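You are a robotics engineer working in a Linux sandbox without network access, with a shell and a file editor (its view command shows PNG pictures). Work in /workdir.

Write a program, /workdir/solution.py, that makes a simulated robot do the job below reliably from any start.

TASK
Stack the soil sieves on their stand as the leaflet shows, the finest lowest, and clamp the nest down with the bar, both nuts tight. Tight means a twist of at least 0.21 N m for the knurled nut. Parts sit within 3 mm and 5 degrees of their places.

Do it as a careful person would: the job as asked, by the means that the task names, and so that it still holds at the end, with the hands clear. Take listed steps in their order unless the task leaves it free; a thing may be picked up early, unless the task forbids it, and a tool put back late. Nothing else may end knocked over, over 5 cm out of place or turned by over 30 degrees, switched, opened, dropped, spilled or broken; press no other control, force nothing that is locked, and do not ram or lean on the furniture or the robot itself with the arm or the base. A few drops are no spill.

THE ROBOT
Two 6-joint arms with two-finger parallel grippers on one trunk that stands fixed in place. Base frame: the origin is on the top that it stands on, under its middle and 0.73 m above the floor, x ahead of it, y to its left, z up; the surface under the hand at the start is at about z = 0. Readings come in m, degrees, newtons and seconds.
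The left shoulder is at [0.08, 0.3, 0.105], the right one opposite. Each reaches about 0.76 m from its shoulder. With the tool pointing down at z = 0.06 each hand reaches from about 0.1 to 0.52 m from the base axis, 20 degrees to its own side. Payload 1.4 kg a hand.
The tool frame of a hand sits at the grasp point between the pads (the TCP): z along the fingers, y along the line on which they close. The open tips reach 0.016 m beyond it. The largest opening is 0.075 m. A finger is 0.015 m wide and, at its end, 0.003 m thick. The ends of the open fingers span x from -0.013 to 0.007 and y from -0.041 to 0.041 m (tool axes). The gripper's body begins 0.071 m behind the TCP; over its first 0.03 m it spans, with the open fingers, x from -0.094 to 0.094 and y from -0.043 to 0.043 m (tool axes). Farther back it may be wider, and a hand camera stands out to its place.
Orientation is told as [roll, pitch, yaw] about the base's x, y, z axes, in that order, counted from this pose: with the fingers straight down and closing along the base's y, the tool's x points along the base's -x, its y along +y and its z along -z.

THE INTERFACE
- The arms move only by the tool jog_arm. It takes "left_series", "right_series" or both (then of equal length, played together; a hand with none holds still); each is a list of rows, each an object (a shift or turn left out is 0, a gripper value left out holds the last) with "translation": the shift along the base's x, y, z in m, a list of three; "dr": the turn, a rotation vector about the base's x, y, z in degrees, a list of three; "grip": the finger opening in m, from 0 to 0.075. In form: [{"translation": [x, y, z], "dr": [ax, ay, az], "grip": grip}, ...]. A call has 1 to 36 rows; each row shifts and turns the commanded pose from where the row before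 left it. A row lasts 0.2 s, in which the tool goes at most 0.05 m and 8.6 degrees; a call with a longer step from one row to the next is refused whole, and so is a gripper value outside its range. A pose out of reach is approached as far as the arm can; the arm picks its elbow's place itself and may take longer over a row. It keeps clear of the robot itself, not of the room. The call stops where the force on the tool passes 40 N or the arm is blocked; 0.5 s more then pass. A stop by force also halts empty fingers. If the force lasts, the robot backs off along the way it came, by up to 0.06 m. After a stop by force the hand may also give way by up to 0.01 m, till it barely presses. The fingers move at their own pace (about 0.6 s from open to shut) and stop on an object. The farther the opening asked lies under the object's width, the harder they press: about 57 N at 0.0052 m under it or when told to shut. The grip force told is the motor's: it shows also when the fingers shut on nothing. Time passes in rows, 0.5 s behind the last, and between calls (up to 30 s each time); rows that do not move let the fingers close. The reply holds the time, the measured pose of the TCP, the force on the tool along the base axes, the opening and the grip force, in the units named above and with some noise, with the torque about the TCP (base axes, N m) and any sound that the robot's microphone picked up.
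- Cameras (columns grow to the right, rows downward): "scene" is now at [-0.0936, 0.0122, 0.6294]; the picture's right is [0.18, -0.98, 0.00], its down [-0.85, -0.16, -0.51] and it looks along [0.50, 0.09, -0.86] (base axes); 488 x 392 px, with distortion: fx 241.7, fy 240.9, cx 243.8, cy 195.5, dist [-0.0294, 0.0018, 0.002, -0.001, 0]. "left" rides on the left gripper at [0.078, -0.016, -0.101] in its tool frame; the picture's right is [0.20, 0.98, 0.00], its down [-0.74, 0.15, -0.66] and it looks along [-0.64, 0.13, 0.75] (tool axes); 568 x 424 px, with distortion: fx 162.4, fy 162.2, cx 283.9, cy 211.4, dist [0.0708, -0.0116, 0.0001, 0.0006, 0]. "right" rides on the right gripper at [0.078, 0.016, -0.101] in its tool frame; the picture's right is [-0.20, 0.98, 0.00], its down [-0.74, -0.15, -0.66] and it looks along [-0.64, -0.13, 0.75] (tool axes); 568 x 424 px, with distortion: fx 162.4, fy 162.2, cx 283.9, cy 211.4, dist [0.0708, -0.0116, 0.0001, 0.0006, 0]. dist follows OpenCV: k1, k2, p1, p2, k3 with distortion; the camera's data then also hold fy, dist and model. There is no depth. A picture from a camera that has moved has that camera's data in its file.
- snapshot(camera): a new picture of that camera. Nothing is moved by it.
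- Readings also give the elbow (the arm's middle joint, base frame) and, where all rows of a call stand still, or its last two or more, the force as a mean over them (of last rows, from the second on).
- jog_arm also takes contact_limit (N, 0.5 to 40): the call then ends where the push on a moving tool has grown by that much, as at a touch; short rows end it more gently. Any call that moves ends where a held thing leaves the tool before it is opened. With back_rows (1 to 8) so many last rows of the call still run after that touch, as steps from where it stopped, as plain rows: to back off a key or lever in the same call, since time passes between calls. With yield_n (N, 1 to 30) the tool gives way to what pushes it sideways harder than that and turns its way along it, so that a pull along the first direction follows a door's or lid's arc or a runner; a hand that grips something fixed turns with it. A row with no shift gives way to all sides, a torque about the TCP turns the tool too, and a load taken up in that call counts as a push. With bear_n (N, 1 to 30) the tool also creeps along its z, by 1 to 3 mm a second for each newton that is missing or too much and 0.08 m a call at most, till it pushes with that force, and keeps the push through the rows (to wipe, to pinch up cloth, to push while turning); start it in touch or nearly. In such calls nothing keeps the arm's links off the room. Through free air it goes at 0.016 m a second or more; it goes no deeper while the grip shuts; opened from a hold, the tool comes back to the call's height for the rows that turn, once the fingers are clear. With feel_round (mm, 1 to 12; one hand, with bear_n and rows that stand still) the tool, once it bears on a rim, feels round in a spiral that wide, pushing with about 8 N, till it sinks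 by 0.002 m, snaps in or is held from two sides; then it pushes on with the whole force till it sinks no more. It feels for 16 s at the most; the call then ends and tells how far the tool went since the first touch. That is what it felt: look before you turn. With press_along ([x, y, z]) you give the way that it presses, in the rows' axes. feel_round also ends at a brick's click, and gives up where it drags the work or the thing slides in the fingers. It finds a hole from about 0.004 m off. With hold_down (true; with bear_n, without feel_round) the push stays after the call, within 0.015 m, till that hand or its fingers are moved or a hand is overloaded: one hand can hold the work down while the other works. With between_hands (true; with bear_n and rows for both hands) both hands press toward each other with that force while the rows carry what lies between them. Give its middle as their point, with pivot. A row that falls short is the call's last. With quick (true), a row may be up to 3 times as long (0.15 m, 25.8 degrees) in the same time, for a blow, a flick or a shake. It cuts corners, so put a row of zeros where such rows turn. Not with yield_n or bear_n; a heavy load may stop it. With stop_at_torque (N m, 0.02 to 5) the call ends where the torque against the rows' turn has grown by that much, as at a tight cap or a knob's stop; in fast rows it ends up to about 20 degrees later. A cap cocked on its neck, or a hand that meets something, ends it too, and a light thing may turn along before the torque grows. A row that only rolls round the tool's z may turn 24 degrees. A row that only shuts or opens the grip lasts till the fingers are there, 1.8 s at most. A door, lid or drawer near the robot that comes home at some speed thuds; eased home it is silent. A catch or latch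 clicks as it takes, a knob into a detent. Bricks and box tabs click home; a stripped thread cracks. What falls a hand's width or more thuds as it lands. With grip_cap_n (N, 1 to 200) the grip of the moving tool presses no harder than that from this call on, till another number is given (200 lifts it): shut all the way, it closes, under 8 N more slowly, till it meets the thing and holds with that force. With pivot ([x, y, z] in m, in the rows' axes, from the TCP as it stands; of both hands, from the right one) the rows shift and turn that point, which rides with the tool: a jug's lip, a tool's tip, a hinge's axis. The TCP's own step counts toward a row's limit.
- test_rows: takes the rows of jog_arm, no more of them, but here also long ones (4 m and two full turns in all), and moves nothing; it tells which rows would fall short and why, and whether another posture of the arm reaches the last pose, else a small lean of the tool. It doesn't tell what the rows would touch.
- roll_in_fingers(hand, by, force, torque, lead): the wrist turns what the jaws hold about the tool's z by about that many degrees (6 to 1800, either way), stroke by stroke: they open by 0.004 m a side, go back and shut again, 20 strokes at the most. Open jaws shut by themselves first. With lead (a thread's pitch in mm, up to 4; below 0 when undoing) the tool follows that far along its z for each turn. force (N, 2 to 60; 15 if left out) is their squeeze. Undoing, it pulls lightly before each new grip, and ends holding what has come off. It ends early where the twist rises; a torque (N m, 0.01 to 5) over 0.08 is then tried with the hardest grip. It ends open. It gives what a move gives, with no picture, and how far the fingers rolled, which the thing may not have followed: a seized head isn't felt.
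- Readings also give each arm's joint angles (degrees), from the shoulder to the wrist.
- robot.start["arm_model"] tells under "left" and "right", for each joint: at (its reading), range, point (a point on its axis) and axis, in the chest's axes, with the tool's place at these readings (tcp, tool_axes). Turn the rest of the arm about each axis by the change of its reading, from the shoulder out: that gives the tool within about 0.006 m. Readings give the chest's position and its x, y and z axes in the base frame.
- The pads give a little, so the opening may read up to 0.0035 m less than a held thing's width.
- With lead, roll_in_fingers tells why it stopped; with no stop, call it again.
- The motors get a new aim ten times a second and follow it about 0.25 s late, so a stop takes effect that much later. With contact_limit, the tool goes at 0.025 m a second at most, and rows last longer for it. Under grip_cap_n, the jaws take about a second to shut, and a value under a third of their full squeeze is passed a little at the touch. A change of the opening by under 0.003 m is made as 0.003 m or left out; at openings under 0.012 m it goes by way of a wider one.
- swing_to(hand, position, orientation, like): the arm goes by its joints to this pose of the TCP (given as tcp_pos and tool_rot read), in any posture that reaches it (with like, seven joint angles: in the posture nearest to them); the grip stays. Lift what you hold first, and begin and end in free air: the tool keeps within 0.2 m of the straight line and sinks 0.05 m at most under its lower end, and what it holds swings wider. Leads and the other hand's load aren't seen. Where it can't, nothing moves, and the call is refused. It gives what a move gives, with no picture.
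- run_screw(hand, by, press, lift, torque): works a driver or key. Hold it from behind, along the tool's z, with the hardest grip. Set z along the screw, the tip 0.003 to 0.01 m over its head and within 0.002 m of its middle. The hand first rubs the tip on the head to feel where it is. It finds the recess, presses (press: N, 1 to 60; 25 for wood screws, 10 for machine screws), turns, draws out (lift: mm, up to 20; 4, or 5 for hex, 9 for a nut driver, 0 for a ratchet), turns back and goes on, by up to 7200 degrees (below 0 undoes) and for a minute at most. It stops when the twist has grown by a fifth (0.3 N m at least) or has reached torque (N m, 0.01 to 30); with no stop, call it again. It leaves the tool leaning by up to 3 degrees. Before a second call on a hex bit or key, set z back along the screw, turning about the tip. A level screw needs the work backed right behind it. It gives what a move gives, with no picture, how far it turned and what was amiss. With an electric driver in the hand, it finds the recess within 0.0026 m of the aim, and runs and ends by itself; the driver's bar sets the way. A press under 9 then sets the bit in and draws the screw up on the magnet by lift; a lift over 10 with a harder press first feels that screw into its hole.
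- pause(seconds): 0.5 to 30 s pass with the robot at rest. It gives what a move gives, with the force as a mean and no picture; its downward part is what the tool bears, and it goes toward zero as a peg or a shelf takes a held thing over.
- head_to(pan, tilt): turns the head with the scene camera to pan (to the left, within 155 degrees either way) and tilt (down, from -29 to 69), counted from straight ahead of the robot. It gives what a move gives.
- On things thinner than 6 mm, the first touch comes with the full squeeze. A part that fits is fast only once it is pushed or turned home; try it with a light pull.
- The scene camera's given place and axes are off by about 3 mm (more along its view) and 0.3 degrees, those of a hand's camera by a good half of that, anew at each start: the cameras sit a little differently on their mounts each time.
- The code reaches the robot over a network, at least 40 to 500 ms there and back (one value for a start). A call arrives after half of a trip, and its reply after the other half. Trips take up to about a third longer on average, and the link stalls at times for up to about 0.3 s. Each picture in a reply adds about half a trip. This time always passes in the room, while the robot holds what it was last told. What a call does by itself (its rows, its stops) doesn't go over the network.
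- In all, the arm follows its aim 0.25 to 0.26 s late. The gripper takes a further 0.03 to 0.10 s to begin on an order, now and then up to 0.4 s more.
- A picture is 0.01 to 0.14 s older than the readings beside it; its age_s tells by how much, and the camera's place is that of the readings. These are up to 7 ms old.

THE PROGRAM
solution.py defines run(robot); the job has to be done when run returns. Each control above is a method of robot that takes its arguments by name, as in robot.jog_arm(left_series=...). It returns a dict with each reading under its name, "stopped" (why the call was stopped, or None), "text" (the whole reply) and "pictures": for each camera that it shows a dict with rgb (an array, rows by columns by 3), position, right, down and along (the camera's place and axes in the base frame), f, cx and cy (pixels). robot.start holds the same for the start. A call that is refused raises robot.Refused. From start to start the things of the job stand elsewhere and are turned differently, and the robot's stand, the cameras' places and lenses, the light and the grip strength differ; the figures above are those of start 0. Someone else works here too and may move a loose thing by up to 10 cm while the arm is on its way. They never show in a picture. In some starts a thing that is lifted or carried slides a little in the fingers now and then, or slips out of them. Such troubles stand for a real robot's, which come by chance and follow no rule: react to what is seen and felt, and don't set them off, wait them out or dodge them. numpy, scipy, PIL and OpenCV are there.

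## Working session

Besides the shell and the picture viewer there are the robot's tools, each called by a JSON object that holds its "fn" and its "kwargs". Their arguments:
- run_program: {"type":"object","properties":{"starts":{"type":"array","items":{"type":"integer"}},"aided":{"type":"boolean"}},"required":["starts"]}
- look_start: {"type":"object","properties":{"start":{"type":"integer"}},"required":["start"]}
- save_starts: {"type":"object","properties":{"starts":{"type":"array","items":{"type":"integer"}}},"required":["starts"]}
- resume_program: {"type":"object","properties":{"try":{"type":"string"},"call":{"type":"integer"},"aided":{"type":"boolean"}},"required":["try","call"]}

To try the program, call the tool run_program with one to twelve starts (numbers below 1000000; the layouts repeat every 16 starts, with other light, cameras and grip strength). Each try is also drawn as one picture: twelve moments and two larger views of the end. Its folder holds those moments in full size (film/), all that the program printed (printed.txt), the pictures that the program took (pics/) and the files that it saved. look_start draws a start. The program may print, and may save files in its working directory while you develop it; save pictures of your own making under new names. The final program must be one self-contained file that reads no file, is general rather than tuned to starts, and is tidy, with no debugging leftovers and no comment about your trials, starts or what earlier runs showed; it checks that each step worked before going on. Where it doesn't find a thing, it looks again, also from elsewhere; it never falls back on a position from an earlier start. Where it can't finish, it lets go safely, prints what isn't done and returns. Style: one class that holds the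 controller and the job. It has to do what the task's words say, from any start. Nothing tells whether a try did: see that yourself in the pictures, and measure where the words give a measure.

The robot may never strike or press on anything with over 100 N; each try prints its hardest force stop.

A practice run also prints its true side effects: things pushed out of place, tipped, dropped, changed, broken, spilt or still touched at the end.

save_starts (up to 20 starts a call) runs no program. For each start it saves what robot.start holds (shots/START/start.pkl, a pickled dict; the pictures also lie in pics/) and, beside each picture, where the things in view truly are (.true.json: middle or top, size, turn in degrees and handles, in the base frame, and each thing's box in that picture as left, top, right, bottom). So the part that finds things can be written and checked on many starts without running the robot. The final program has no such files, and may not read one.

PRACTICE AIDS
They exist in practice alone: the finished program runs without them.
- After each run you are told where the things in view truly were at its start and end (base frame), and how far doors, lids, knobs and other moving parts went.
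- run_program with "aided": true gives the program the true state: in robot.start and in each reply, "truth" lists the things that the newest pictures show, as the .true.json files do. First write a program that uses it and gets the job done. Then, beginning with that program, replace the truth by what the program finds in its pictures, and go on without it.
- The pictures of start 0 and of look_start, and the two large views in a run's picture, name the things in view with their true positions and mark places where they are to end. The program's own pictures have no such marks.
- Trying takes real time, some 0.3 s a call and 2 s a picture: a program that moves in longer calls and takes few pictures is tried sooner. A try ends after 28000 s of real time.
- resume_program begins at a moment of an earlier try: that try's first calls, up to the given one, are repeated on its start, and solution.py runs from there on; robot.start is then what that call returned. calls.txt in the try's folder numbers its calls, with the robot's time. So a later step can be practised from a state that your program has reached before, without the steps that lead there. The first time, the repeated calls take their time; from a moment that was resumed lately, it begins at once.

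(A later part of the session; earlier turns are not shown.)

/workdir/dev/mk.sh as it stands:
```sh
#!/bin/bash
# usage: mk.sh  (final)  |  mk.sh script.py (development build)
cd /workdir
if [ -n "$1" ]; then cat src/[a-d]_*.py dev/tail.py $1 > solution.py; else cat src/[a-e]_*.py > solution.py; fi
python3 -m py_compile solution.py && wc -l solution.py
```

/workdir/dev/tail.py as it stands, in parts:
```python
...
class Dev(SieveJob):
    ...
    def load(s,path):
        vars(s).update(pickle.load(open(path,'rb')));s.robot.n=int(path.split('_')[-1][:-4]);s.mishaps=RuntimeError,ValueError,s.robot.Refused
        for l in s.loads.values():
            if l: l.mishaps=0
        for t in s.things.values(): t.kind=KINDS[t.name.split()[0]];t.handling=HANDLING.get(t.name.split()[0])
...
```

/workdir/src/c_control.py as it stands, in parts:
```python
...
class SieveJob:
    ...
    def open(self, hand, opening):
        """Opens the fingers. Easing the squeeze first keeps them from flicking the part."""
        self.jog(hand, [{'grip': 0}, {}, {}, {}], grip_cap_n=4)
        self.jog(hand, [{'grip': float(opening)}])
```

```bash
cd /workdir && cat dev/s1.py && cat dev/tail.py | head -120; ls -la /tmp/seeks_*.pkl
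```

```text
def script(j,p):
    j.__init__(p);j.work()

# ================= development wrapper
import sys,pickle,time,traceback
np.set_printoptions(precision=4,suppress=True,linewidth=170)
class Proxy:
    def __init__(s,r): s.r=r;s.start=r.start;s.Refused=r.Refused;s.log=[('start',{},r.start)];s.truth={};s.n=0;s.note(r.start)
    def note(s,o):
        for t in o.get('truth',[]): s.truth.setdefault(t['name'],[]).append(t)
    def __getattr__(s,name):
        def f(**k):
            o=getattr(s.r,name)(**k);s.n+=1;s.log.append((name,k,o));s.note(o)
            if name!='snapshot':
                h='left' if 'left_series' in k or k.get('hand')=='left' else 'right'
                ex=[(a,b) for a,b in o.items() if 'of reach' in a or 'sound' in a or 'feel' in a]
                print('  #%d %s %s %d t%.1f'%(s.n,name[:4],h[0],len(k.get(h+'_series',[])),o['time_s']),o[h+'_tcp_pos'],'F',o[h+'_force'],'T',o[h+'_torque'],'w',o[h+'_gripper_width'],o[h+'_finger_force'],(o['stopped'] or '')[:70],ex or '',{a:b for a,b in k.items() if 'series' not in a} or '')
            return o
        return f
FITS=[]
_fit=fit
def fit(view,faces,guess,cov,others=()):
    f=_fit(view,faces,guess,cov,others);e=f and outline(view,faces,f.pose,others)
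    FITS.append(dict(n=view.n,f=f and vars(f),guess=guess,px=e and e.pixels,cov=cov));return f
class Dev(SieveJob):
    def look(s,c):
        v=super().look(c);v.n=s.robot.n;s.robot.log[-1][2]['hidden']=np.packbits(v.hidden);s.robot.log[-1][2]['last']=s.now;return v
    def tell(s,tag,v,name,r):
        F=FITS[-1];F['name']=tag+' '+name;f=F['f'];F['eye']=s.eye(v)
        print('  @%d %s %s %s %s'%(v.n,v.camera[0],tag,name,r),f and 'sc %.2f ev %d su %.1f d %s'%(f['score'],f['evidence'],f['surprise'],(gap(f['pose'],F['guess'])*([1e3]*3+[57.3]*3)).round(1)),end=' ')
    def sight(s,v,t):
        r=super().sight(v,t)
        if r is not None: s.tell('sight',v,t.name,r);print(s.state[t.slots].round(4).tolist()[:4+2*(t.fallen or t.mounted)])
        return r
    def seek(s,v,t,r):
        k=len(FITS);o=super().seek(v,t,r);print('  seek @%d'%v.n,t.name,o,['%.2f'%F['f']['score'] for F in FITS[k:] if F['f']]);return o
    def watch(s,v):
        k=len(FITS);r=super().watch(v);FITS[k:]=sorted(FITS[k:],key=lambda F:F['f']['score']-.01*F['f']['surprise'] if F['f'] else -9);s.tell('watch',v,s.loads[v.camera].thing.name,r);H=s.hold(v.camera);print((H[:3,3]*1e3).round(1),'lean %.1f'%lean(s.tool(v.camera)@H));return r
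    def route(s,h,g,o):
        t=time.time();p=super().route(h,g,o);print('  route',h,len(p),'%.1fs'%(time.time()-t),'room %.3f'%min(s.clearance(h,np.linspace(a,b,30)).min() for a,b in zip(p,p[1:])));return p
    def choose(s,t):
        t0=time.time();r=super().choose(t);print('CHOOSE',t.name,t.rod,'%.2f'%r[0],r[1],r[1] and ('tilt %.0f'%(180-lean(r[2])),r[2][:3,3]),'%.1fs'%(time.time()-t0));return r
    def lower(s,h,place,rise,*a,**k):
        m=super().lower(h,place,rise,*a,**k);print('   MISS at %.0f:'%(rise*1e3),(m*([1e3]*3+[57.3]*3)).round(1));return m
    def accept(s,part):
        off=inv(s.seat(part))@s.pose(part);print('   SEAT',part.name,(off[:3,3]*1e3).round(1),lean(off).round(1));return super().accept(part)
    def open(s,h,o):
        if not s.loads[h]: print('   STROKE',[s.state[n.slots[2]].round(4) for n in s.nuts if n.mounted],[(b['centre'],b['yaw']) for b in s.robot.truth.get('knurled nut',[])[-2:] if b['centre'][2]>.1])
        super().open(h,o)
    def close(s,h):
        for n in s.nuts:
            if n.mounted and norm((d:=(inv(s.pose(n))@s.tool(h))[:3,3])[:2])<.03: print('   CLOSE',n.name,(np.r_[d[:2]+.005*(lambda v:v/norm(v))((inv(s.pose(n))@s.tool(h))[:2,2]),d[2]-.0195]*1e3).round(1))
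        super().close(h)
    def recover(s): s.mark('failed');s.robot.failed=True;super().recover()
    def remaining(s):
        r=super().remaining();t=r[0][0] if r else 'end'
        if t!=getattr(s.robot,'__dict__').get('title'): s.mark('next '+t);s.robot.title=t
        if r and r[0][0]==getattr(s,'until',0): raise KeyboardInterrupt
        return r
    def mark(s,tag):
        if tag=='failed' and s.robot.truth: print('   ALL',[(t['name'][:6],t['centre'],t['tilt']) for t in s.robot.snapshot(camera='scene').get('truth',[]) if t['name'][:7] not in('soil ba','sieve l') or 'lid' in t['name']])
        d={k:v for k,v in vars(s).items() if k not in('robot','mishaps')};pickle.dump(d,open('ck_%d.pkl'%s.robot.n,'wb'));print('== MARK',tag,s.robot.n,'real %.0f'%(time.time()-T0),[(v[-1]['centre'],v[-1]['tilt']) for k,v in s.robot.truth.items() if tag.split()[-1] in k or 'stand' in k]);sys.stdout.flush()
    def load(s,path):
        vars(s).update(pickle.load(open(path,'rb')));s.robot.n=int(path.split('_')[-1][:-4]);s.mishaps=RuntimeError,ValueError,s.robot.Refused
        for l in s.loads.values():
            if l: l.mishaps=0
        for t in s.things.values(): t.kind=KINDS[t.name.split()[0]];t.handling=HANDLING.get(t.name.split()[0])
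    def report(s):
        sd=np.sqrt(np.diag(s.covariance))
        for h in SIDE: x=s.state[SLOTS[h]];print(h,x[:6].round(1),x[12:18].round(1),(x[18:21]*1e3).round(1),'base',(x[24:]*1e3).round(1),'sd',sd[SLOTS[h]][:6].round(1),(sd[SLOTS[h]][18:21]*1e3).round(1))
        for t in s.things.values(): print(t.name,t.known,s.pose(t)[:3,3],'%.1f'%heading(s.pose(t)),sd[t.slots])
def run(robot):
    global T0
    T0=time.time();out=sys.stdout;sys.stdout=open('out.txt','w');p=Proxy(robot)
    try:
        j=Dev.__new__(Dev);j.robot=p;j.until=None
        try: script(j,p)
        except KeyboardInterrupt: pass
        except Exception: print(traceback.format_exc());print(traceback.format_exc()[-600:],file=out)
        j.report()
    finally:
        pickle.dump(dict(log=p.log,fits=FITS,n0=p.n-len(p.log)+1),open('log.pkl','wb'));sys.stdout.close();sys.stdout=out;print('real %.0f s, %d calls'%(time.time()-T0,p.n))
-rw-r--r-- 1 agent agent 709301 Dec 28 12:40 /tmp/seeks_129.pkl
-rw-r--r-- 1 agent agent 656215 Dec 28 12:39 /tmp/seeks_132.pkl
```

```bash
cd /workdir && cat > /tmp/an.py <<'E'
import pickle, numpy as np
S=[]
for f in ('/tmp/seeks_129.pkl','/tmp/seeks_132.pkl'):
    S+=pickle.load(open(f,'rb'))
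print(len(S)); s=S[0]; print({k:(v if k!='C' else v[:2]) for k,v in s.items()})
E
python3 /tmp/an.py
```

```text
189
{'id': ('129', 285), 'tilt': 90, 'c': array([0.242, 0.049, 0.016]), 'C': [{'merit': np.float32(0.92653114), 'place': [np.float64(0.241), np.float64(0.061000000000000165), 0.0162, 240, 0, 90], 'score': np.float64(0.8490698168092058), 'su': np.float64(2.0116336369883747), 'ev': np.float64(55.577722283113836), 'cred': True, 'err': np.float64(0.008690527275329225), 'lean': np.float64(88.94435179498944), 'cam': array([[-0.16674479, -0.9786032 , -0.12054855, -0.01388777],
       [-0.98518949,  0.17031433, -0.01986693, -0.04943589],
       [ 0.03997298,  0.11545045, -0.99250862,  0.15415235],
       [ 0.        ,  0.        ,  0.        ,  1.        ]])}, {'merit': np.float32(0.9260369), 'place': [np.float64(0.23200000000000004), np.float64(0.03700000000000003), 0.0055, 72, 0, 39], 'score': np.float64(0.6998695050173229), 'su': np.float64(5.608108401355475), 'ev': np.float64(59.57772228311383), 'cred': True, 'err': np.float64(0.00449079416805784), 'lean': np.float64(53.87947754991075), 'cam': array([[ 0.06967807,  0.91723177,  0.39221276, -0.0217562 ],
       [-0.79165606, -0.18838474,  0.58119866, -0.05929599],
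       [ 0.60698077, -0.35099441,  0.7130058 ,  0.13175064],
       [ 0.        ,  0.        ,  0.        ,  1.        ]])}], 'rng': np.float64(0.14598276476028157)}
```

```bash
cd /workdir && cat > /tmp/an.py <<'E'
import pickle, numpy as np, itertools
S=[]
for f in ('/tmp/seeks_129.pkl','/tmp/seeks_132.pkl'):
    S+=pickle.load(open(f,'rb'))
def ok(s,c):
    t=s['tilt']; l=c['lean']
    return c['err']<.007 and min(abs(l-t),abs(180-l-t))<22
def near(s,c): return c['err']<.015
print('has correct candidate',sum(any(ok(s,c) and c['cred'] for c in s['C']) for s in S),'of',len(S))
for a,least,thr,b in itertools.product((1,.5,.25,0),(.68,.75,.8),(0,),(0,.002,.004)):
    n=np.zeros(4,int)
    for s in S:
        C=[c for c in s['C'] if c['cred'] and c['score']>least and c['merit']+c['score']-.003*c['su']>1.12]
        if not C: n[3]+=1;continue
        c=max(C,key=lambda c:a*c['merit']+c['score']-.003*c['su']+b*min(c['ev'],60))
        n[0 if ok(s,c) else 1 if near(s,c) else 2]+=1
    print(a,least,b,'right,near,ghost,none',n)
E
python3 /tmp/an.py
```

```text
has correct candidate 173 of 189
1 0.68 0 right,near,ghost,none [162   6   0  21]
1 0.68 0.002 right,near,ghost,none [162   6   0  21]
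1 0.68 0.004 right,near,ghost,none [162   6   0  21]
1 0.75 0 right,near,ghost,none [158   5   0  26]
1 0.75 0.002 right,near,ghost,none [158   5   0  26]
1 0.75 0.004 right,near,ghost,none [158   5   0  26]
1 0.8 0 right,near,ghost,none [153   4   0  32]
1 0.8 0.002 right,near,ghost,none [153   4   0  32]
1 0.8 0.004 right,near,ghost,none [153   4   0  32]
0.5 0.68 0 right,near,ghost,none [162   6   0  21]
0.5 0.68 0.002 right,near,ghost,none [162   6   0  21]
0.5 0.68 0.004 right,near,ghost,none [162   6   0  21]
0.5 0.75 0 right,near,ghost,none [158   5   0  26]
0.5 0.75 0.002 right,near,ghost,none [158   5   0  26]
0.5 0.75 0.004 right,near,ghost,none [158   5   0  26]
0.5 0.8 0 right,near,ghost,none [153   4   0  32]
0.5 0.8 0.002 right,near,ghost,none [153   4   0  32]
0.5 0.8 0.004 right,near,ghost,none [153   4   0  32]
0.25 0.68 0 right,near,ghost,none [162   6   0  21]
0.25 0.68 0.002 right,near,ghost,none [162   6   0  21]
0.25 0.68 0.004 right,near,ghost,none [162   6   0  21]
0.25 0.75 0 right,near,ghost,none [158   5   0  26]
0.25 0.75 0.002 right,near,ghost,none [158   5   0  26]
0.25 0.75 0.004 right,near,ghost,none [158   5   0  26]
0.25 0.8 0 right,near,ghost,none [153   4   0  32]
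0.25 0.8 0.002 right,near,ghost,none [153   4   0  32]
0.25 0.8 0.004 right,near,ghost,none [153   4   0  32]
0 0.68 0 right,near,ghost,none [162   6   0  21]
0 0.68 0.002 right,near,ghost,none [162   6   0  21]
0 0.68 0.004 right,near,ghost,none [162   6   0  21]
0 0.75 0 right,near,ghost,none [158   5   0  26]
0 0.75 0.002 right,near,ghost,none [158   5   0  26]
0 0.75 0.004 right,near,ghost,none [158   5   0  26]
0 0.8 0 right,near,ghost,none [153   4   0  32]
0 0.8 0.002 right,near,ghost,none [153   4   0  32]
0 0.8 0.004 right,near,ghost,none [153   4   0  32]
```

```bash
cd /workdir && cp -r src dev/src_ctx11 && dev/mk.sh dev/s1.py
```

```text
1760 solution.py
```

{"fn": "run_program", "kwargs": {"starts": [144,145,146,147,148,149,150,151,152,153,154,155]}}

```text
start 144: the program ran to its end; ended at 1134 s after 591 calls; force stops 0; side effects: none; picture: runs/043_start144/film.png
truly, at the start (base frame, m): sieve stand middle [0.378, 0.066, 0.096], turned 110.0 degrees; sieve pan middle [0.417, -0.164, 0.015], turned -86.0 degrees; blue sieve middle [0.183, 0.515, 0.018], turned -82.0 degrees; green sieve middle [0.264, -0.362, 0.018], turned 160.0 degrees; yellow sieve middle [0.407, 0.345, 0.018], turned -102.0 degrees; red sieve middle [0.18, -0.127, 0.018], turned -139.0 degrees; sieve lid middle [0.156, 0.194, 0.017], turned 94.0 degrees; clamp bar middle [0.501, 0.517, 0.008], turned -153.0 degrees; knurled nut middle [0.623, -0.271, 0.01], turned -139.0 degrees; knurled nut middle [0.386, -0.397, 0.01], turned -16.0 degrees; soil bag packet middle [0.64, -0.4, 0.025], turned -86.0 degrees; sieve leaflet middle [0.624, 0.101, 0.133], turned -90.0 degrees
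truly, at the end (base frame, m): sieve stand middle [0.378, 0.066, 0.096], turned 110.0 degrees; sieve pan middle [0.379, 0.065, 0.032], turned -67.0 degrees; blue sieve middle [0.379, 0.065, 0.058], turned 154.0 degrees; green sieve middle [0.378, 0.064, 0.086], turned -73.0 degrees; yellow sieve middle [0.379, 0.065, 0.114], turned -141.0 degrees; red sieve middle [0.38, 0.066, 0.142], turned -98.0 degrees; sieve lid middle [0.379, 0.066, 0.169], turned 30.0 degrees; clamp bar middle [0.379, 0.066, 0.171], turned 110.0 degrees; knurled nut middle [0.405, -0.008, 0.189], turned 126.0 degrees; knurled nut middle [0.351, 0.139, 0.19], turned 97.0 degrees
real 2483 s, 591 calls

start 145: the program ran to its end; ended at 1061 s after 571 calls; force stops 0; side effects: none; picture: runs/043_start145/film.png
truly, at the start (base frame, m): sieve stand middle [0.384, -0.078, 0.096], turned 99.0 degrees; sieve pan middle [0.43, -0.332, 0.015], turned -105.0 degrees; blue sieve middle [0.465, 0.389, 0.018], turned 46.0 degrees; green sieve middle [0.245, -0.514, 0.018], turned 92.0 degrees; yellow sieve middle [0.473, 0.174, 0.018], turned -111.0 degrees; red sieve middle [0.246, -0.3, 0.018], turned 92.0 degrees; sieve lid middle [0.124, -0.074, 0.017], turned -95.0 degrees; clamp bar middle [0.21, 0.127, 0.008], turned -177.0 degrees; knurled nut middle [0.414, -0.539, 0.01], turned 101.0 degrees; knurled nut middle [0.45, -0.453, 0.01], turned 92.0 degrees; sieve leaflet middle [0.619, -0.144, 0.133], turned -91.0 degrees; soil bag packet middle [0.64, -0.6, 0.025], turned -86.0 degrees
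truly, at the end (base frame, m): sieve stand middle [0.384, -0.078, 0.096], turned 99.0 degrees; sieve pan middle [0.383, -0.079, 0.033], turned -13.0 degrees; blue sieve middle [0.383, -0.079, 0.058], turned -18.0 degrees; green sieve middle [0.384, -0.078, 0.086], turned -140.0 degrees; yellow sieve middle [0.384, -0.078, 0.114], turned -145.0 degrees; red sieve middle [0.383, -0.078, 0.142], turned 149.0 degrees; sieve lid middle [0.383, -0.077, 0.169], turned -128.0 degrees; clamp bar middle [0.384, -0.077, 0.171], turned 99.0 degrees; knurled nut middle [0.396, -0.155, 0.19], turned -171.0 degrees; knurled nut middle [0.373, -0.001, 0.189], turned 48.0 degrees
real 2296 s, 571 calls

start 146: the program ran to its end; ended at 1010 s after 551 calls; force stops 0; side effects: none; picture: runs/043_start146/film.png
truly, at the start (base frame, m): sieve stand middle [0.28, -0.013, 0.096], turned -176.0 degrees; sieve pan middle [0.416, -0.244, 0.015], turned -87.0 degrees; blue sieve middle [0.287, 0.361, 0.018], turned -77.0 degrees; green sieve middle [0.403, -0.509, 0.018], turned -119.0 degrees; yellow sieve middle [0.396, 0.222, 0.018], turned -90.0 degrees; red sieve middle [0.19, -0.219, 0.018], turned -102.0 degrees; sieve lid middle [0.225, 0.152, 0.017], turned -81.0 degrees; clamp bar middle [0.525, 0.39, 0.008], turned -161.0 degrees; knurled nut middle [0.328, -0.373, 0.01], turned 149.0 degrees; knurled nut middle [0.532, -0.209, 0.01], turned 11.0 degrees; sieve leaflet middle [0.611, 0.068, 0.133], turned -90.0 degrees; soil bag packet middle [0.64, -0.5, 0.025], turned -86.0 degrees
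truly, at the end (base frame, m): sieve stand middle [0.28, -0.013, 0.096], turned -176.0 degrees; sieve pan middle [0.281, -0.013, 0.032], turned -64.0 degrees; blue sieve middle [0.281, -0.013, 0.058], turned -91.0 degrees; green sieve middle [0.281, -0.013, 0.086], turned -60.0 degrees; yellow sieve middle [0.281, -0.013, 0.114], turned -118.0 degrees; red sieve middle [0.281, -0.014, 0.142], turned -81.0 degrees; sieve lid middle [0.281, -0.013, 0.169], turned -102.0 degrees; clamp bar middle [0.28, -0.012, 0.171], turned -176.0 degrees; knurled nut middle [0.203, -0.019, 0.189], turned -99.0 degrees; knurled nut middle [0.358, -0.008, 0.189], turned -63.0 degrees
real 2211 s, 551 calls

start 147: the program ran to its end; ended at 1277 s after 605 calls; force stops 0; side effects: none; picture: runs/043_start147/film.png
truly, at the start (base frame, m): sieve stand middle [0.248, -0.031, 0.096], turned 9.0 degrees; sieve pan middle [0.407, -0.205, 0.015], turned -7.0 degrees; blue sieve middle [0.252, 0.295, 0.018], turned -147.0 degrees; green sieve middle [0.24, -0.359, 0.018], turned -7.0 degrees; yellow sieve middle [0.42, 0.145, 0.018], turned 67.0 degrees; red sieve middle [0.156, -0.201, 0.018], turned 7.0 degrees; sieve lid middle [0.18, 0.133, 0.017], turned 23.0 degrees; clamp bar middle [0.579, 0.342, 0.008], turned -148.0 degrees; knurled nut middle [0.301, -0.487, 0.01], turned 52.0 degrees; knurled nut middle [0.392, -0.301, 0.01], turned -9.0 degrees; soil bag packet middle [0.64, -0.5, 0.025], turned -86.0 degrees; sieve leaflet middle [0.613, -0.03, 0.133], turned -89.0 degrees
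truly, at the end (base frame, m): sieve stand middle [0.248, -0.031, 0.096], turned 9.0 degrees; sieve pan middle [0.249, -0.031, 0.032], turned 0.0 degrees; blue sieve middle [0.249, -0.031, 0.058], turned -114.0 degrees; green sieve middle [0.249, -0.031, 0.086], turned -4.0 degrees; yellow sieve middle [0.248, -0.032, 0.114], turned 58.0 degrees; red sieve middle [0.248, -0.031, 0.142], turned 28.0 degrees; sieve lid middle [0.249, -0.03, 0.169], turned 5.0 degrees; clamp bar middle [0.249, -0.031, 0.171], turned -171.0 degrees; knurled nut middle [0.171, -0.043, 0.19], turned -155.0 degrees; knurled nut middle [0.325, -0.019, 0.189], turned -107.0 degrees
real 2701 s, 605 calls

start 148: the program ran to its end; ended at 1347 s after 671 calls; force stops 0; side effects: none; picture: runs/043_start148/film.png
truly, at the start (base frame, m): sieve stand middle [0.357, -0.117, 0.096], turned 11.0 degrees; sieve pan middle [0.614, -0.427, 0.015], turned 154.0 degrees; blue sieve middle [0.215, 0.238, 0.018], turned -92.0 degrees; green sieve middle [0.16, -0.44, 0.018], turned 81.0 degrees; yellow sieve middle [0.432, 0.094, 0.018], turned 100.0 degrees; red sieve middle [0.334, -0.305, 0.018], turned -141.0 degrees; sieve lid middle [0.257, 0.084, 0.017], turned 145.0 degrees; clamp bar middle [0.531, 0.288, 0.008], turned -29.0 degrees; knurled nut middle [0.289, -0.466, 0.01], turned -65.0 degrees; knurled nut middle [0.354, -0.527, 0.01], turned 152.0 degrees; sieve leaflet middle [0.611, -0.03, 0.133], turned -90.0 degrees; soil bag packet middle [0.64, -0.6, 0.025], turned -86.0 degrees
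truly, at the end (base frame, m): sieve stand middle [0.357, -0.117, 0.096], turned 11.0 degrees; sieve pan middle [0.358, -0.117, 0.032], turned -165.0 degrees; blue sieve middle [0.358, -0.117, 0.058], turned -132.0 degrees; green sieve middle [0.358, -0.117, 0.086], turned 163.0 degrees; yellow sieve middle [0.358, -0.118, 0.114], turned 83.0 degrees; red sieve middle [0.358, -0.117, 0.142], turned -105.0 degrees; sieve lid middle [0.357, -0.117, 0.169], turned 114.0 degrees; clamp bar middle [0.356, -0.117, 0.171], turned -168.0 degrees; knurled nut middle [0.433, -0.102, 0.19], turned 65.0 degrees; knurled nut middle [0.28, -0.133, 0.189], turned 88.0 degrees
real 2707 s, 671 calls

start 149: the program ran to its end; ended at 1159 s after 570 calls; force stops 0; side effects: none; picture: runs/043_start149/film.png
truly, at the start (base frame, m): sieve stand middle [0.296, 0.039, 0.096], turned -17.0 degrees; sieve pan middle [0.423, -0.318, 0.015], turned -96.0 degrees; blue sieve middle [0.255, 0.407, 0.018], turned -90.0 degrees; green sieve middle [0.254, -0.317, 0.018], turned -178.0 degrees; yellow sieve middle [0.419, 0.225, 0.018], turned -81.0 degrees; red sieve middle [0.183, -0.133, 0.018], turned 18.0 degrees; sieve lid middle [0.249, 0.219, 0.017], turned -90.0 degrees; clamp bar middle [0.406, 0.534, 0.008], turned 9.0 degrees; knurled nut middle [0.534, -0.45, 0.01], turned -95.0 degrees; soil bag packet middle [0.64, -0.45, 0.025], turned -86.0 degrees; sieve leaflet middle [0.611, -0.029, 0.133], turned -91.0 degrees
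truly, at the end (base frame, m): sieve stand middle [0.296, 0.039, 0.096], turned -17.0 degrees; sieve pan middle [0.297, 0.039, 0.033], turned -87.0 degrees; blue sieve middle [0.298, 0.038, 0.058], turned -131.0 degrees; green sieve middle [0.297, 0.039, 0.086], turned 153.0 degrees; yellow sieve middle [0.296, 0.039, 0.114], turned -117.0 degrees; red sieve middle [0.296, 0.038, 0.142], turned 43.0 degrees; sieve lid middle [0.296, 0.038, 0.169], turned -130.0 degrees; clamp bar middle [0.295, 0.039, 0.171], turned -17.0 degrees; knurled nut middle [0.371, 0.017, 0.19], turned 32.0 degrees; knurled nut middle [0.222, 0.062, 0.189], turned -91.0 degrees
real 2453 s, 570 calls

start 150: the program ran to its end; ended at 1098 s after 592 calls; force stops 0; side effects: none; picture: runs/043_start150/film.png
truly, at the start (base frame, m): sieve stand middle [0.39, -0.018, 0.096], turned 90.0 degrees; sieve pan middle [0.437, -0.53, 0.015], turned -44.0 degrees; blue sieve middle [0.219, 0.348, 0.018], turned -92.0 degrees; green sieve middle [0.228, -0.372, 0.018], turned 120.0 degrees; yellow sieve middle [0.391, 0.159, 0.018], turned -87.0 degrees; red sieve middle [0.273, -0.199, 0.018], turned -73.0 degrees; sieve lid middle [0.251, 0.214, 0.017], turned -168.0 degrees; clamp bar middle [0.47, 0.364, 0.008], turned 87.0 degrees; knurled nut middle [0.499, -0.35, 0.01], turned -76.0 degrees; knurled nut middle [0.434, -0.36, 0.01], turned 94.0 degrees; sieve leaflet middle [0.624, -0.056, 0.133], turned -90.0 degrees; soil bag packet middle [0.64, -0.5, 0.025], turned -86.0 degrees
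truly, at the end (base frame, m): sieve stand middle [0.39, -0.018, 0.096], turned 90.0 degrees; sieve pan middle [0.39, -0.019, 0.032], turned 52.0 degrees; blue sieve middle [0.389, -0.018, 0.058], turned 153.0 degrees; green sieve middle [0.389, -0.018, 0.086], turned -116.0 degrees; yellow sieve middle [0.388, -0.017, 0.114], turned -87.0 degrees; red sieve middle [0.389, -0.017, 0.142], turned -57.0 degrees; sieve lid middle [0.389, -0.017, 0.169], turned 162.0 degrees; clamp bar middle [0.389, -0.019, 0.171], turned -90.0 degrees; knurled nut middle [0.39, -0.096, 0.19], turned 1.0 degrees; knurled nut middle [0.39, 0.06, 0.189], turned -4.0 degrees
real 2378 s, 592 calls

start 151: the program ran to its end; ended at 1105 s after 608 calls; force stops 0; side effects: none; picture: runs/043_start151/film.png
truly, at the start (base frame, m): sieve stand middle [0.247, 0.179, 0.096], turned 17.0 degrees; sieve pan middle [0.406, -0.02, 0.015], turned -12.0 degrees; blue sieve middle [0.381, 0.58, 0.018], turned -28.0 degrees; green sieve middle [0.171, -0.161, 0.018], turned -98.0 degrees; yellow sieve middle [0.422, 0.411, 0.018], turned -82.0 degrees; red sieve middle [0.157, -0.01, 0.018], turned 40.0 degrees; sieve lid middle [0.281, 0.38, 0.017], turned -108.0 degrees; clamp bar middle [0.586, 0.594, 0.008], turned 130.0 degrees; knurled nut middle [0.368, -0.137, 0.01], turned -99.0 degrees; knurled nut middle [0.607, -0.157, 0.01], turned -112.0 degrees; soil bag packet middle [0.64, -0.3, 0.025], turned -86.0 degrees; sieve leaflet middle [0.604, 0.096, 0.133], turned -93.0 degrees
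truly, at the end (base frame, m): sieve stand middle [0.247, 0.179, 0.096], turned 17.0 degrees; sieve pan middle [0.248, 0.179, 0.032], turned 40.0 degrees; blue sieve middle [0.248, 0.179, 0.058], turned -59.0 degrees; green sieve middle [0.248, 0.179, 0.086], turned -28.0 degrees; yellow sieve middle [0.248, 0.179, 0.114], turned -127.0 degrees; red sieve middle [0.248, 0.178, 0.142], turned 86.0 degrees; sieve lid middle [0.248, 0.178, 0.169], turned -175.0 degrees; clamp bar middle [0.247, 0.178, 0.171], turned -163.0 degrees; knurled nut middle [0.322, 0.202, 0.19], turned -4.0 degrees; knurled nut middle [0.172, 0.157, 0.189], turned 174.0 degrees
real 2419 s, 608 calls

start 152: the program ran to its end; ended at 1095 s after 585 calls; force stops 0; side effects: none; picture: runs/043_start152/film.png
truly, at the start (base frame, m): sieve stand middle [0.264, 0.003, 0.096], turned 168.0 degrees; sieve pan middle [0.437, -0.199, 0.015], turned -71.0 degrees; blue sieve middle [0.34, 0.426, 0.018], turned -95.0 degrees; green sieve middle [0.218, -0.363, 0.018], turned 23.0 degrees; yellow sieve middle [0.375, 0.227, 0.018], turned -71.0 degrees; red sieve middle [0.216, -0.171, 0.018], turned -146.0 degrees; sieve lid middle [0.215, 0.197, 0.017], turned -85.0 degrees; clamp bar middle [0.59, 0.326, 0.008], turned 59.0 degrees; knurled nut middle [0.412, -0.418, 0.01], turned -125.0 degrees; knurled nut middle [0.383, -0.522, 0.01], turned -45.0 degrees; soil bag packet middle [0.64, -0.5, 0.025], turned -86.0 degrees; sieve leaflet middle [0.62, -0.039, 0.133], turned -90.0 degrees
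truly, at the end (base frame, m): sieve stand middle [0.265, 0.003, 0.096], turned 168.0 degrees; sieve pan middle [0.265, 0.001, 0.032], turned -83.0 degrees; blue sieve middle [0.265, 0.002, 0.058], turned -163.0 degrees; green sieve middle [0.265, 0.002, 0.086], turned 11.0 degrees; yellow sieve middle [0.265, 0.001, 0.114], turned -114.0 degrees; red sieve middle [0.265, 0.002, 0.142], turned -141.0 degrees; sieve lid middle [0.264, 0.002, 0.169], turned -103.0 degrees; clamp bar middle [0.265, 0.002, 0.171], turned -12.0 degrees; knurled nut middle [0.341, -0.014, 0.19], turned -6.0 degrees; knurled nut middle [0.188, 0.019, 0.189], turned -122.0 degrees
real 2432 s, 585 calls

start 153: the program ran to its end; ended at 1189 s after 586 calls; force stops 0; side effects: none; picture: runs/043_start153/film.png
truly, at the start (base frame, m): sieve stand middle [0.376, -0.019, 0.096], turned 9.0 degrees; sieve pan middle [0.427, -0.19, 0.015], turned -80.0 degrees; blue sieve middle [0.299, 0.362, 0.018], turned -133.0 degrees; green sieve middle [0.279, -0.448, 0.018], turned -28.0 degrees; yellow sieve middle [0.437, 0.134, 0.018], turned 89.0 degrees; red sieve middle [0.22, -0.229, 0.018], turned 70.0 degrees; sieve lid middle [0.153, 0.022, 0.017], turned 15.0 degrees; clamp bar middle [0.508, 0.307, 0.008], turned 177.0 degrees; knurled nut middle [0.511, -0.329, 0.01], turned 77.0 degrees; knurled nut middle [0.546, -0.258, 0.01], turned 133.0 degrees; soil bag packet middle [0.64, -0.5, 0.025], turned -86.0 degrees; sieve leaflet middle [0.617, -0.004, 0.133], turned -91.0 degrees
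truly, at the end (base frame, m): sieve stand middle [0.376, -0.019, 0.096], turned 9.0 degrees; sieve pan middle [0.376, -0.018, 0.032], turned -61.0 degrees; blue sieve middle [0.377, -0.019, 0.058], turned -116.0 degrees; green sieve middle [0.376, -0.019, 0.086], turned 41.0 degrees; yellow sieve middle [0.376, -0.019, 0.114], turned 80.0 degrees; red sieve middle [0.377, -0.018, 0.142], turned 102.0 degrees; sieve lid middle [0.376, -0.018, 0.169], turned -19.0 degrees; clamp bar middle [0.376, -0.018, 0.171], turned -171.0 degrees; knurled nut middle [0.299, -0.031, 0.19], turned 177.0 degrees; knurled nut middle [0.454, -0.007, 0.189], turned -61.0 degrees
real 2533 s, 586 calls

start 154: the program ran to its end; ended at 1164 s after 614 calls; force stops 0; side effects: none; picture: runs/043_start154/film.png
truly, at the start (base frame, m): sieve stand middle [0.358, 0.014, 0.096], turned -18.0 degrees; sieve pan middle [0.43, -0.172, 0.015], turned -88.0 degrees; blue sieve middle [0.319, 0.347, 0.018], turned -88.0 degrees; green sieve middle [0.225, -0.43, 0.018], turned -20.0 degrees; yellow sieve middle [0.443, 0.207, 0.018], turned -84.0 degrees; red sieve middle [0.29, -0.229, 0.018], turned 175.0 degrees; sieve lid middle [0.292, 0.18, 0.017], turned -94.0 degrees; clamp bar middle [0.526, 0.444, 0.008], turned -25.0 degrees; knurled nut middle [0.138, -0.077, 0.01], turned 147.0 degrees; knurled nut middle [0.445, -0.384, 0.01], turned -12.0 degrees; soil bag packet middle [0.64, -0.5, 0.025], turned -86.0 degrees; sieve leaflet middle [0.612, 0.011, 0.133], turned -89.0 degrees
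truly, at the end (base frame, m): sieve stand middle [0.358, 0.014, 0.096], turned -18.0 degrees; sieve pan middle [0.359, 0.013, 0.032], turned -111.0 degrees; blue sieve middle [0.359, 0.013, 0.058], turned -137.0 degrees; green sieve middle [0.359, 0.014, 0.086], turned -14.0 degrees; yellow sieve middle [0.359, 0.014, 0.114], turned -116.0 degrees; red sieve middle [0.359, 0.014, 0.142], turned -136.0 degrees; sieve lid middle [0.359, 0.014, 0.169], turned -112.0 degrees; clamp bar middle [0.359, 0.015, 0.171], turned -18.0 degrees; knurled nut middle [0.284, 0.039, 0.19], turned -133.0 degrees; knurled nut middle [0.432, -0.01, 0.189], turned -96.0 degrees
real 2515 s, 614 calls

start 155: the program ran to its end; ended at 1154 s after 560 calls; force stops 0; side effects: none; picture: runs/043_start155/film.png
truly, at the start (base frame, m): sieve stand middle [0.35, -0.032, 0.096], turned 81.0 degrees; sieve pan middle [0.431, -0.224, 0.015], turned -91.0 degrees; blue sieve middle [0.338, 0.396, 0.018], turned 1.0 degrees; green sieve middle [0.339, -0.359, 0.018], turned -99.0 degrees; yellow sieve middle [0.304, 0.152, 0.018], turned -95.0 degrees; red sieve middle [0.182, -0.189, 0.018], turned 143.0 degrees; sieve lid middle [0.164, 0.039, 0.017], turned -68.0 degrees; clamp bar middle [0.536, 0.388, 0.008], turned -69.0 degrees; knurled nut middle [0.489, -0.315, 0.01], turned -127.0 degrees; knurled nut middle [0.607, -0.306, 0.01], turned 14.0 degrees; soil bag packet middle [0.64, -0.5, 0.025], turned -86.0 degrees; sieve leaflet middle [0.62, 0.026, 0.133], turned -89.0 degrees
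truly, at the end (base frame, m): sieve stand middle [0.351, -0.032, 0.096], turned 81.0 degrees; sieve pan middle [0.351, -0.032, 0.032], turned -51.0 degrees; blue sieve middle [0.351, -0.033, 0.058], turned -91.0 degrees; green sieve middle [0.351, -0.033, 0.086], turned -41.0 degrees; yellow sieve middle [0.35, -0.032, 0.114], turned -115.0 degrees; red sieve middle [0.351, -0.032, 0.142], turned 164.0 degrees; sieve lid middle [0.352, -0.031, 0.169], turned -101.0 degrees; clamp bar middle [0.35, -0.033, 0.171], turned -99.0 degrees; knurled nut middle [0.339, -0.109, 0.189], turned -73.0 degrees; knurled nut middle [0.362, 0.045, 0.189], turned -69.0 degrees
real 2309 s, 560 calls
```

```bash
cd /workdir && python3 dev/brief.py 043 | cut -c1-220 | head -90; grep -l "route.*room -" runs/043_*/out.txt
```

```text
## start144 p1.1 b2.1 g0.8 y2.4 r1.4 l1.8 b1.2 n0.3 n0.2 strokes 41
   ! #149 fit the red yet: the fingers did not close cleanly on the red.
   ! #214 fit the bar yet: the bar is not seen in the fingers.
   ! #217 fit the bar yet: the left arm was stopped: stopped in row 1 (left hand): the held thing left the tool; the commande
   ! slide bar @239 5mm 1deg
## start145 p1.7 b0.7 g0.9 y0.4 r0.9 l1.9 b1.4 n0.7 n0.2 strokes 44
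## start146 p1.2 b0.9 g0.1 y1.4 r0.9 l0.7 b0.7 n0.4 n0.3 strokes 41
   false x1: @21 r sight red sc 0.00 ev 18 su 0.3
## start147 p0.7 b1.4 g2.1 y1.0 r1.3 l0.9 b0.3 n0.4 n0.4 strokes 44
## start148 p0.8 b0.9 g0.6 y1.0 r0.6 l0.5 b1.3 n0.4 n0.5 strokes 46
   ! #256 put on nut 1 yet: the right arm was stopped: stopped in row 4 (right hand): the held thing left the tool; the comma
## start149 p0.4 b1.1 g1.4 y0.4 r0.9 l1.4 b1.1 n0.1 n0.9 strokes 42
   false x1: @23 r sight red sc 0.00 ev 36 su 0.6
   ! #362 put on nut 2 yet: the right arm was stopped: stopped in row 31 (right hand): the held thing left the tool; the comm
## start150 p1.5 b1.7 g1.0 y0.5 r1.5 l1.5 b0.5 n0.5 n0.6 strokes 40
   false x1: @25 r sight red sc 0.00 ev 28 su 0.7
## start151 p0.7 b0.8 g1.0 y1.2 r0.3 l1.9 b0.2 n0.6 n1.3 strokes 44
   false x1: @404 r watch nut 2 None
## start152 p1.4 b0.6 g0.4 y1.2 r2.1 l0.4 b0.6 n0.9 n0.8 strokes 42
   false x2: @17 r sight green sc 0.34 ev 14 su 0.4 | @373 r watch nut 2 None
   ! slide red @151 4mm 1deg
## start153 p1.2 b0.5 g1.2 y0.8 r1.5 l1.2 b0.5 n0.9 n0.7 strokes 48
   false x1: @54 l sight blue sc 0.03 ev 294 su 1.6
   ! #54 fit the blue yet: the blue was not where it had been.
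## start154 p1.0 b1.0 g0.2 y0.8 r1.0 l1.3 b1.1 n0.4 n0.5 strokes 50
   false x1: @348 r sight nut 2 sc 0.00 ev 55 su 0.0
   ! #348 put on nut 2 yet: the nut 2 was not where it had been.
## start155 p0.8 b0.5 g1.2 y1.0 r0.7 l1.1 b1.1 n0.7 n0.5 strokes 40
runs/043_start144/out.txt
runs/043_start147/out.txt
runs/043_start151/out.txt
```

```bash
cd /workdir && for s in 144 147 151; do echo "== $s"; grep -n -B3 -A2 "route.*room -" runs/043_start$s/out.txt | cut -c1-200; done
```

```text
== 144
352-  #187 jog_ r 1 t338.0 [0.1509, 0.1991, 0.0347] F [-0.9, -1.5, 1.3] T [0.02, 0.02, 0.02] w 0.0207 56.6   {'grip_cap_n': 200}
353-  #188 jog_ r 7 t340.0 [0.1507, 0.1997, 0.0705] F [0.4, -0.5, -2.8] T [0.01, 0.0, 0.01] w 0.0207 58.5   
354-  @189 r watch lid True sc 0.68 ev 192 su 3.0 d [ 1.4 -0.1 -1.2 -0.1  0.1 -0.1] [18.8  0.5 22.3] lean 0.2
355:  route right 5 1.4s room -0.009
356-  #190 jog_ r 20 t346.6 [0.3719, 0.0694, 0.2087] F [-1.2, -2.1, -2.7] T [0.0, 0.01, 0.05] w 0.0207 56.3   
357-  @191 r watch lid True sc 0.80 ev 166 su 0.3 d [-0.  -0.2 -0.1 -0.2  0.   0. ] [18.8  0.5 22.3] lean 0.6
== 147
307-  #152 jog_ l 1 t309.6 [0.1952, -0.178, 0.0386] F [0.4, -0.7, 1.5] T [0.06, 0.02, 0.01] w 0.0029 60.3   {'grip_cap_n': 200}
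308-  #153 jog_ l 7 t311.8 [0.1965, -0.1773, 0.0763] F [-0.9, 1.3, -2.7] T [-0.03, -0.02, -0.01] w 0.0029 60.1   
309-  @154 l watch red True sc 0.85 ev 286 su 1.2 d [-0.1 -3.3 -0.9 -0.  -0.4 -0.5] [ 11.8 -49.   29.9] lean 0.8
310:  route left 7 1.1s room -0.001
311-  #155 jog_ l 20 t318.9 [0.2786, 0.0058, 0.1777] F [1.3, -2.8, 1.5] T [0.05, -0.03, 0.02] w 0.0029 60.8   
312-  @156 l watch red True sc 0.87 ev 285 su 1.4 d [ 0.1 -0.2  0.3 -0.1  0.   0. ] [ 11.8 -48.8  30.2] lean 0.3
== 151
664-  #384 jog_ l 16 t672.9 [0.2928, 0.3015, 0.4589] F [-0.3, 0.8, -2.0] T [0.03, 0.06, -0.08] w 0.0497 0.0   
665-  @385 s sight stand True sc 0.75 ev 416 su 0.5 d [-0.   0.3  0.3  0.2 -0.1  0.1] [0.2566, 0.1809, 0.0, 16.7087]
666-CHOOSE nut 2 -1 3.05 right ('tilt 48', array([-0.005 ,  0.    ,  0.0195])) 0.1s
667:  route right 3 0.6s room -0.001
668-  #386 jog_ r 21 t678.9 [0.6064, -0.1609, 0.0549] F [0.4, -0.4, 2.1] T [0.01, 0.1, 0.03] w 0.05 0.1   
669-  #387 jog_ r 2 t679.9 [0.6065, -0.1598, 0.0537] F [-2.4, -1.2, 1.1] T [0.06, 0.06, 0.04] w 0.05 0.1   
--
702-  @410 r sight nut 2 True sc 0.97 ev 63 su 0.1 d [ 0.5 -0.2 -0.5 -0.4  0.  -0.3] [-0.0768, -0.0006, 0.1869, 0.0, -0.3314, -0.2979]
703-   SEAT nut 2 [ 1.2 -0.6 -0.1] 0.4
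704-== MARK next run down nut 2 410 real 1449 []
705:  route right 3 0.5s room -0.007
706-  #411 jog_ r 12 t718.3 [0.1791, 0.1394, 0.2423] F [-1.7, -4.2, -2.3] T [-0.02, -0.01, -0.06] w 0.0505 0.2   
707-  #412 jog_ r 2 t719.3 [0.1787, 0.1408, 0.2435] F [-0.5, -3.4, -2.2] T [-0.03, 0.01, -0.03] w 0.0505 0.1   
```

View /workdir/runs/043_start144/film.png

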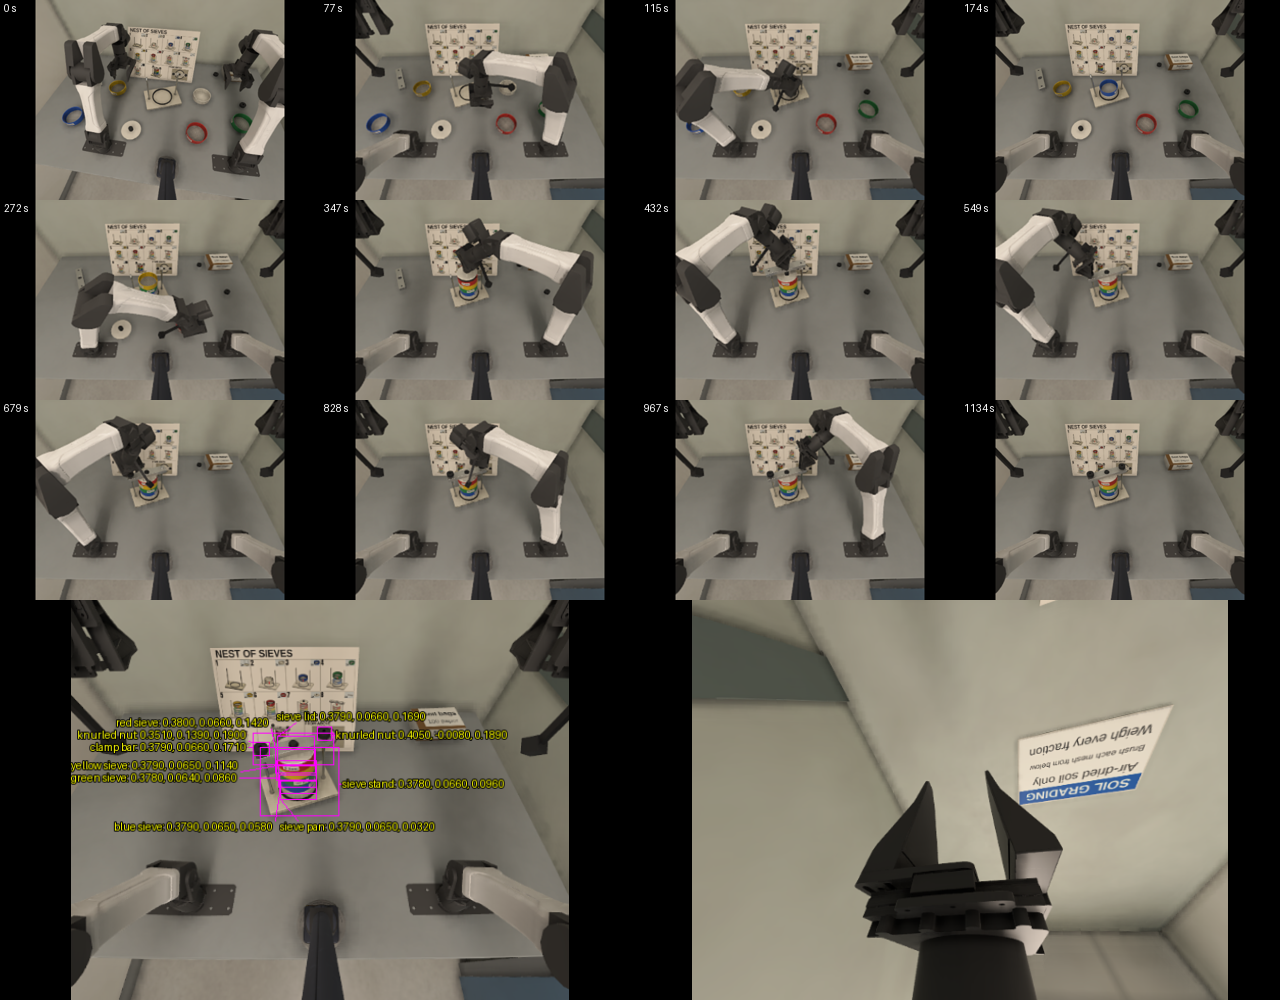

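```bash
cd /workdir && sed -n 1,200p dev/lib.py; sed -n 660,668p runs/043_start151/out.txt | cut -c1-200; ls runs/043_start151/ck_*
```

```text
import glob,pickle,json,sys,time
exec(compile(''.join(open(f).read() for f in sorted(glob.glob('/workdir/src/[a-d]_*.py'))),'/workdir/solution.py','exec'))
np.set_printoptions(precision=4,suppress=True,linewidth=170)
NAME={'blue sieve':'blue','green sieve':'green','yellow sieve':'yellow','red sieve':'red','clamp bar':'bar','knurled nut':'nut','sieve leaflet':'leaflet','sieve lid':'lid','sieve pan':'pan','sieve stand':'stand','soil bag packet':'packet'}
def truth(s):
    T={}
    for k in (s%16,s%16+16):
      for c in ['scene','left','right']:
        for t in json.load(open(f'/workdir/shots/{k}/pics/000_{c}.true.json'))['things']: T[(NAME[t['name']],tuple(np.round(t['centre'],2)))]=t
    out=[]
    for (n,_),t in T.items():
        x,y,_=t['centre'];yaw=t['yaw']
        if n in('leaflet','packet'): yaw+=90
        W=shift(x,y)@turn(Z,yaw)
        if n=='leaflet': W=W@shift(x=-.092)
        out.append((n,W))
    return out
def start(s): return pickle.load(open(f'/workdir/shots/{s}/start.pkl','rb'))
def loadlog(pat): return pickle.load(open(glob.glob(f'/workdir/runs/{pat}/log.pkl')[0],'rb'))
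def tcp_of(o,h): return frame(o[h+'_tcp_pos'],Rotation.from_euler('xyz',o[h+'_tool_rot'],degrees=True))@DOWN
def oldview(L,i):
    h,p=list(L[i][2]['pictures'].items())[0];v=view_of(p);v.name=h;v.rgb=p['rgb'];o=L[i][2]['last']
    if h!='scene':
        T=inv(v.pose)@tcp_of(o,h);w=o[h+'_gripper_width']
        for s in(-1,1):
            for part in(FINGER_SECTIONS[:3],FINGER_SECTIONS[2:]): hide(v,carry(T,[(x,s*(w/2+y),z) for z,t,a,b in part for x in(a,b) for y in(0,t)]))
        hide(v,carry(T,list(product((.01,-.097),(-.045,.045),(-.064,-.09)))));hide(v,carry(T,list(product((-.015,-.05),(-.03,.03),(-.09,-.17)))))
    return v
def armcov(T0,mm=6,deg=3.5):
    A=np.eye(6);a=T0[:3,3]-[0,-.008,.126];A[:3,3:]=-np.cross(np.eye(3),a);return A@spread(mm/1e3,deg)@A.T
def sheet(ims,cols=4,name='sheet.png'):
    H=max(i.shape[0] for i in ims);W=max(i.shape[1] for i in ims)
    ims=[np.pad(i,((0,H-i.shape[0]),(0,W-i.shape[1]),(0,0))) for i in ims]
    while len(ims)%cols: ims.append(ims[0]*0)
    cv2.imwrite('/workdir/dev/'+name,np.vstack([np.hstack(ims[i:i+cols]) for i in range(0,len(ims),cols)])[:,:,::-1])
def crop(rgb,uv,O=400,dots=True,flip=True,pad=20):
    c=(uv.min(0)+uv.max(0))/2;S=(uv.max(0)-uv.min(0)).max()+pad;k=O/S*(-1 if flip else 1)
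    im=cv2.warpAffine(rgb,np.array([[k,0,O/2-k*c[0]],[0,k,O/2-k*c[1]]]),(O,O),flags=cv2.INTER_CUBIC)
    if dots:
        for a in uv: cv2.circle(im,tuple(np.round(O/2+k*(a-c)).astype(int).tolist()),1,(255,0,255),-1)
    return im
def runlog(n,s='*'):
    D=pickle.load(open(glob.glob('/workdir/runs/%03d_start%s/log.pkl'%(n,s))[0],'rb'));return Rec(**D)
def runview(D,n):
    o=D.log[n-D.n0][2];c,p=list(o['pictures'].items())[0];v=view_of(p);v.camera=c;v.rgb=p['rgb'];v.o=o
    v.hidden=np.unpackbits(o['hidden'])[:v.hidden.size].reshape(v.hidden.shape);return v
def loadck(path):
    j=SieveJob.__new__(SieveJob);vars(j).update(pickle.load(open(path,'rb')))
    for t in j.things.values(): t.kind=KINDS[t.name.split()[0]];t.handling=HANDLING.get(t.name.split()[0])
    return j
EXTRA={5:(.33,-.42),15:(.42,-.5)}
def fake(s):
    class R: Refused=KeyError
    r=R();r.start=start(s);j=SieveJob(r);j.now=dict(j.now);k=0
    for n,W in truth(s):
        if n=='nut': k+=1;n='nut %d'%k
        j.assume(j.things[n],(W[0,3],W[1,3],0,heading(W),0,30*(n=='leaflet')),.001)
    if k<2: j.assume(j.things['nut 2'],(*EXTRA[s%16],0,0,0,0),.001)
    for h in SIDE: put(j,h,PARKED)
    return j
def put(j,h,q,w=None):
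    T=forward(SHOULDER[h],q);j.now[h+'_tcp_pos']=T[:3,3];j.now[h+'_tool_rot']=Rotation.from_matrix((T@DOWN)[:3,:3]).as_euler('xyz',degrees=True)
    if w is not None: j.now[h+'_gripper_width']=w
  #382 jog_ l 1 t667.2 [0.3225, 0.2034, 0.2019] F [-0.8, 0.2, 0.3] T [0.06, 0.02, -0.03] w 0.0497 0.0   
  #383 jog_ l 5 t668.8 [0.3243, 0.202, 0.2284] F [-2.5, 1.4, -3.4] T [-0.01, -0.01, -0.01] w 0.0497 0.1   
== MARK next put on nut 2 383 real 1373 []
  route left 3 0.2s room 0.014
  #384 jog_ l 16 t672.9 [0.2928, 0.3015, 0.4589] F [-0.3, 0.8, -2.0] T [0.03, 0.06, -0.08] w 0.0497 0.0   
  @385 s sight stand True sc 0.75 ev 416 su 0.5 d [-0.   0.3  0.3  0.2 -0.1  0.1] [0.2566, 0.1809, 0.0, 16.7087]
CHOOSE nut 2 -1 3.05 right ('tilt 48', array([-0.005 ,  0.    ,  0.0195])) 0.1s
  route right 3 0.6s room -0.001
  #386 jog_ r 21 t678.9 [0.6064, -0.1609, 0.0549] F [0.4, -0.4, 2.1] T [0.01, 0.1, 0.03] w 0.05 0.1   
runs/043_start151/ck_0.pkl
runs/043_start151/ck_116.pkl
runs/043_start151/ck_145.pkl
runs/043_start151/ck_174.pkl
runs/043_start151/ck_206.pkl
runs/043_start151/ck_26.pkl
runs/043_start151/ck_260.pkl
runs/043_start151/ck_286.pkl
runs/043_start151/ck_383.pkl
runs/043_start151/ck_410.pkl
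runs/043_start151/ck_550.pkl
runs/043_start151/ck_584.pkl
runs/043_start151/ck_607.pkl
runs/043_start151/ck_61.pkl
runs/043_start151/ck_86.pkl
```

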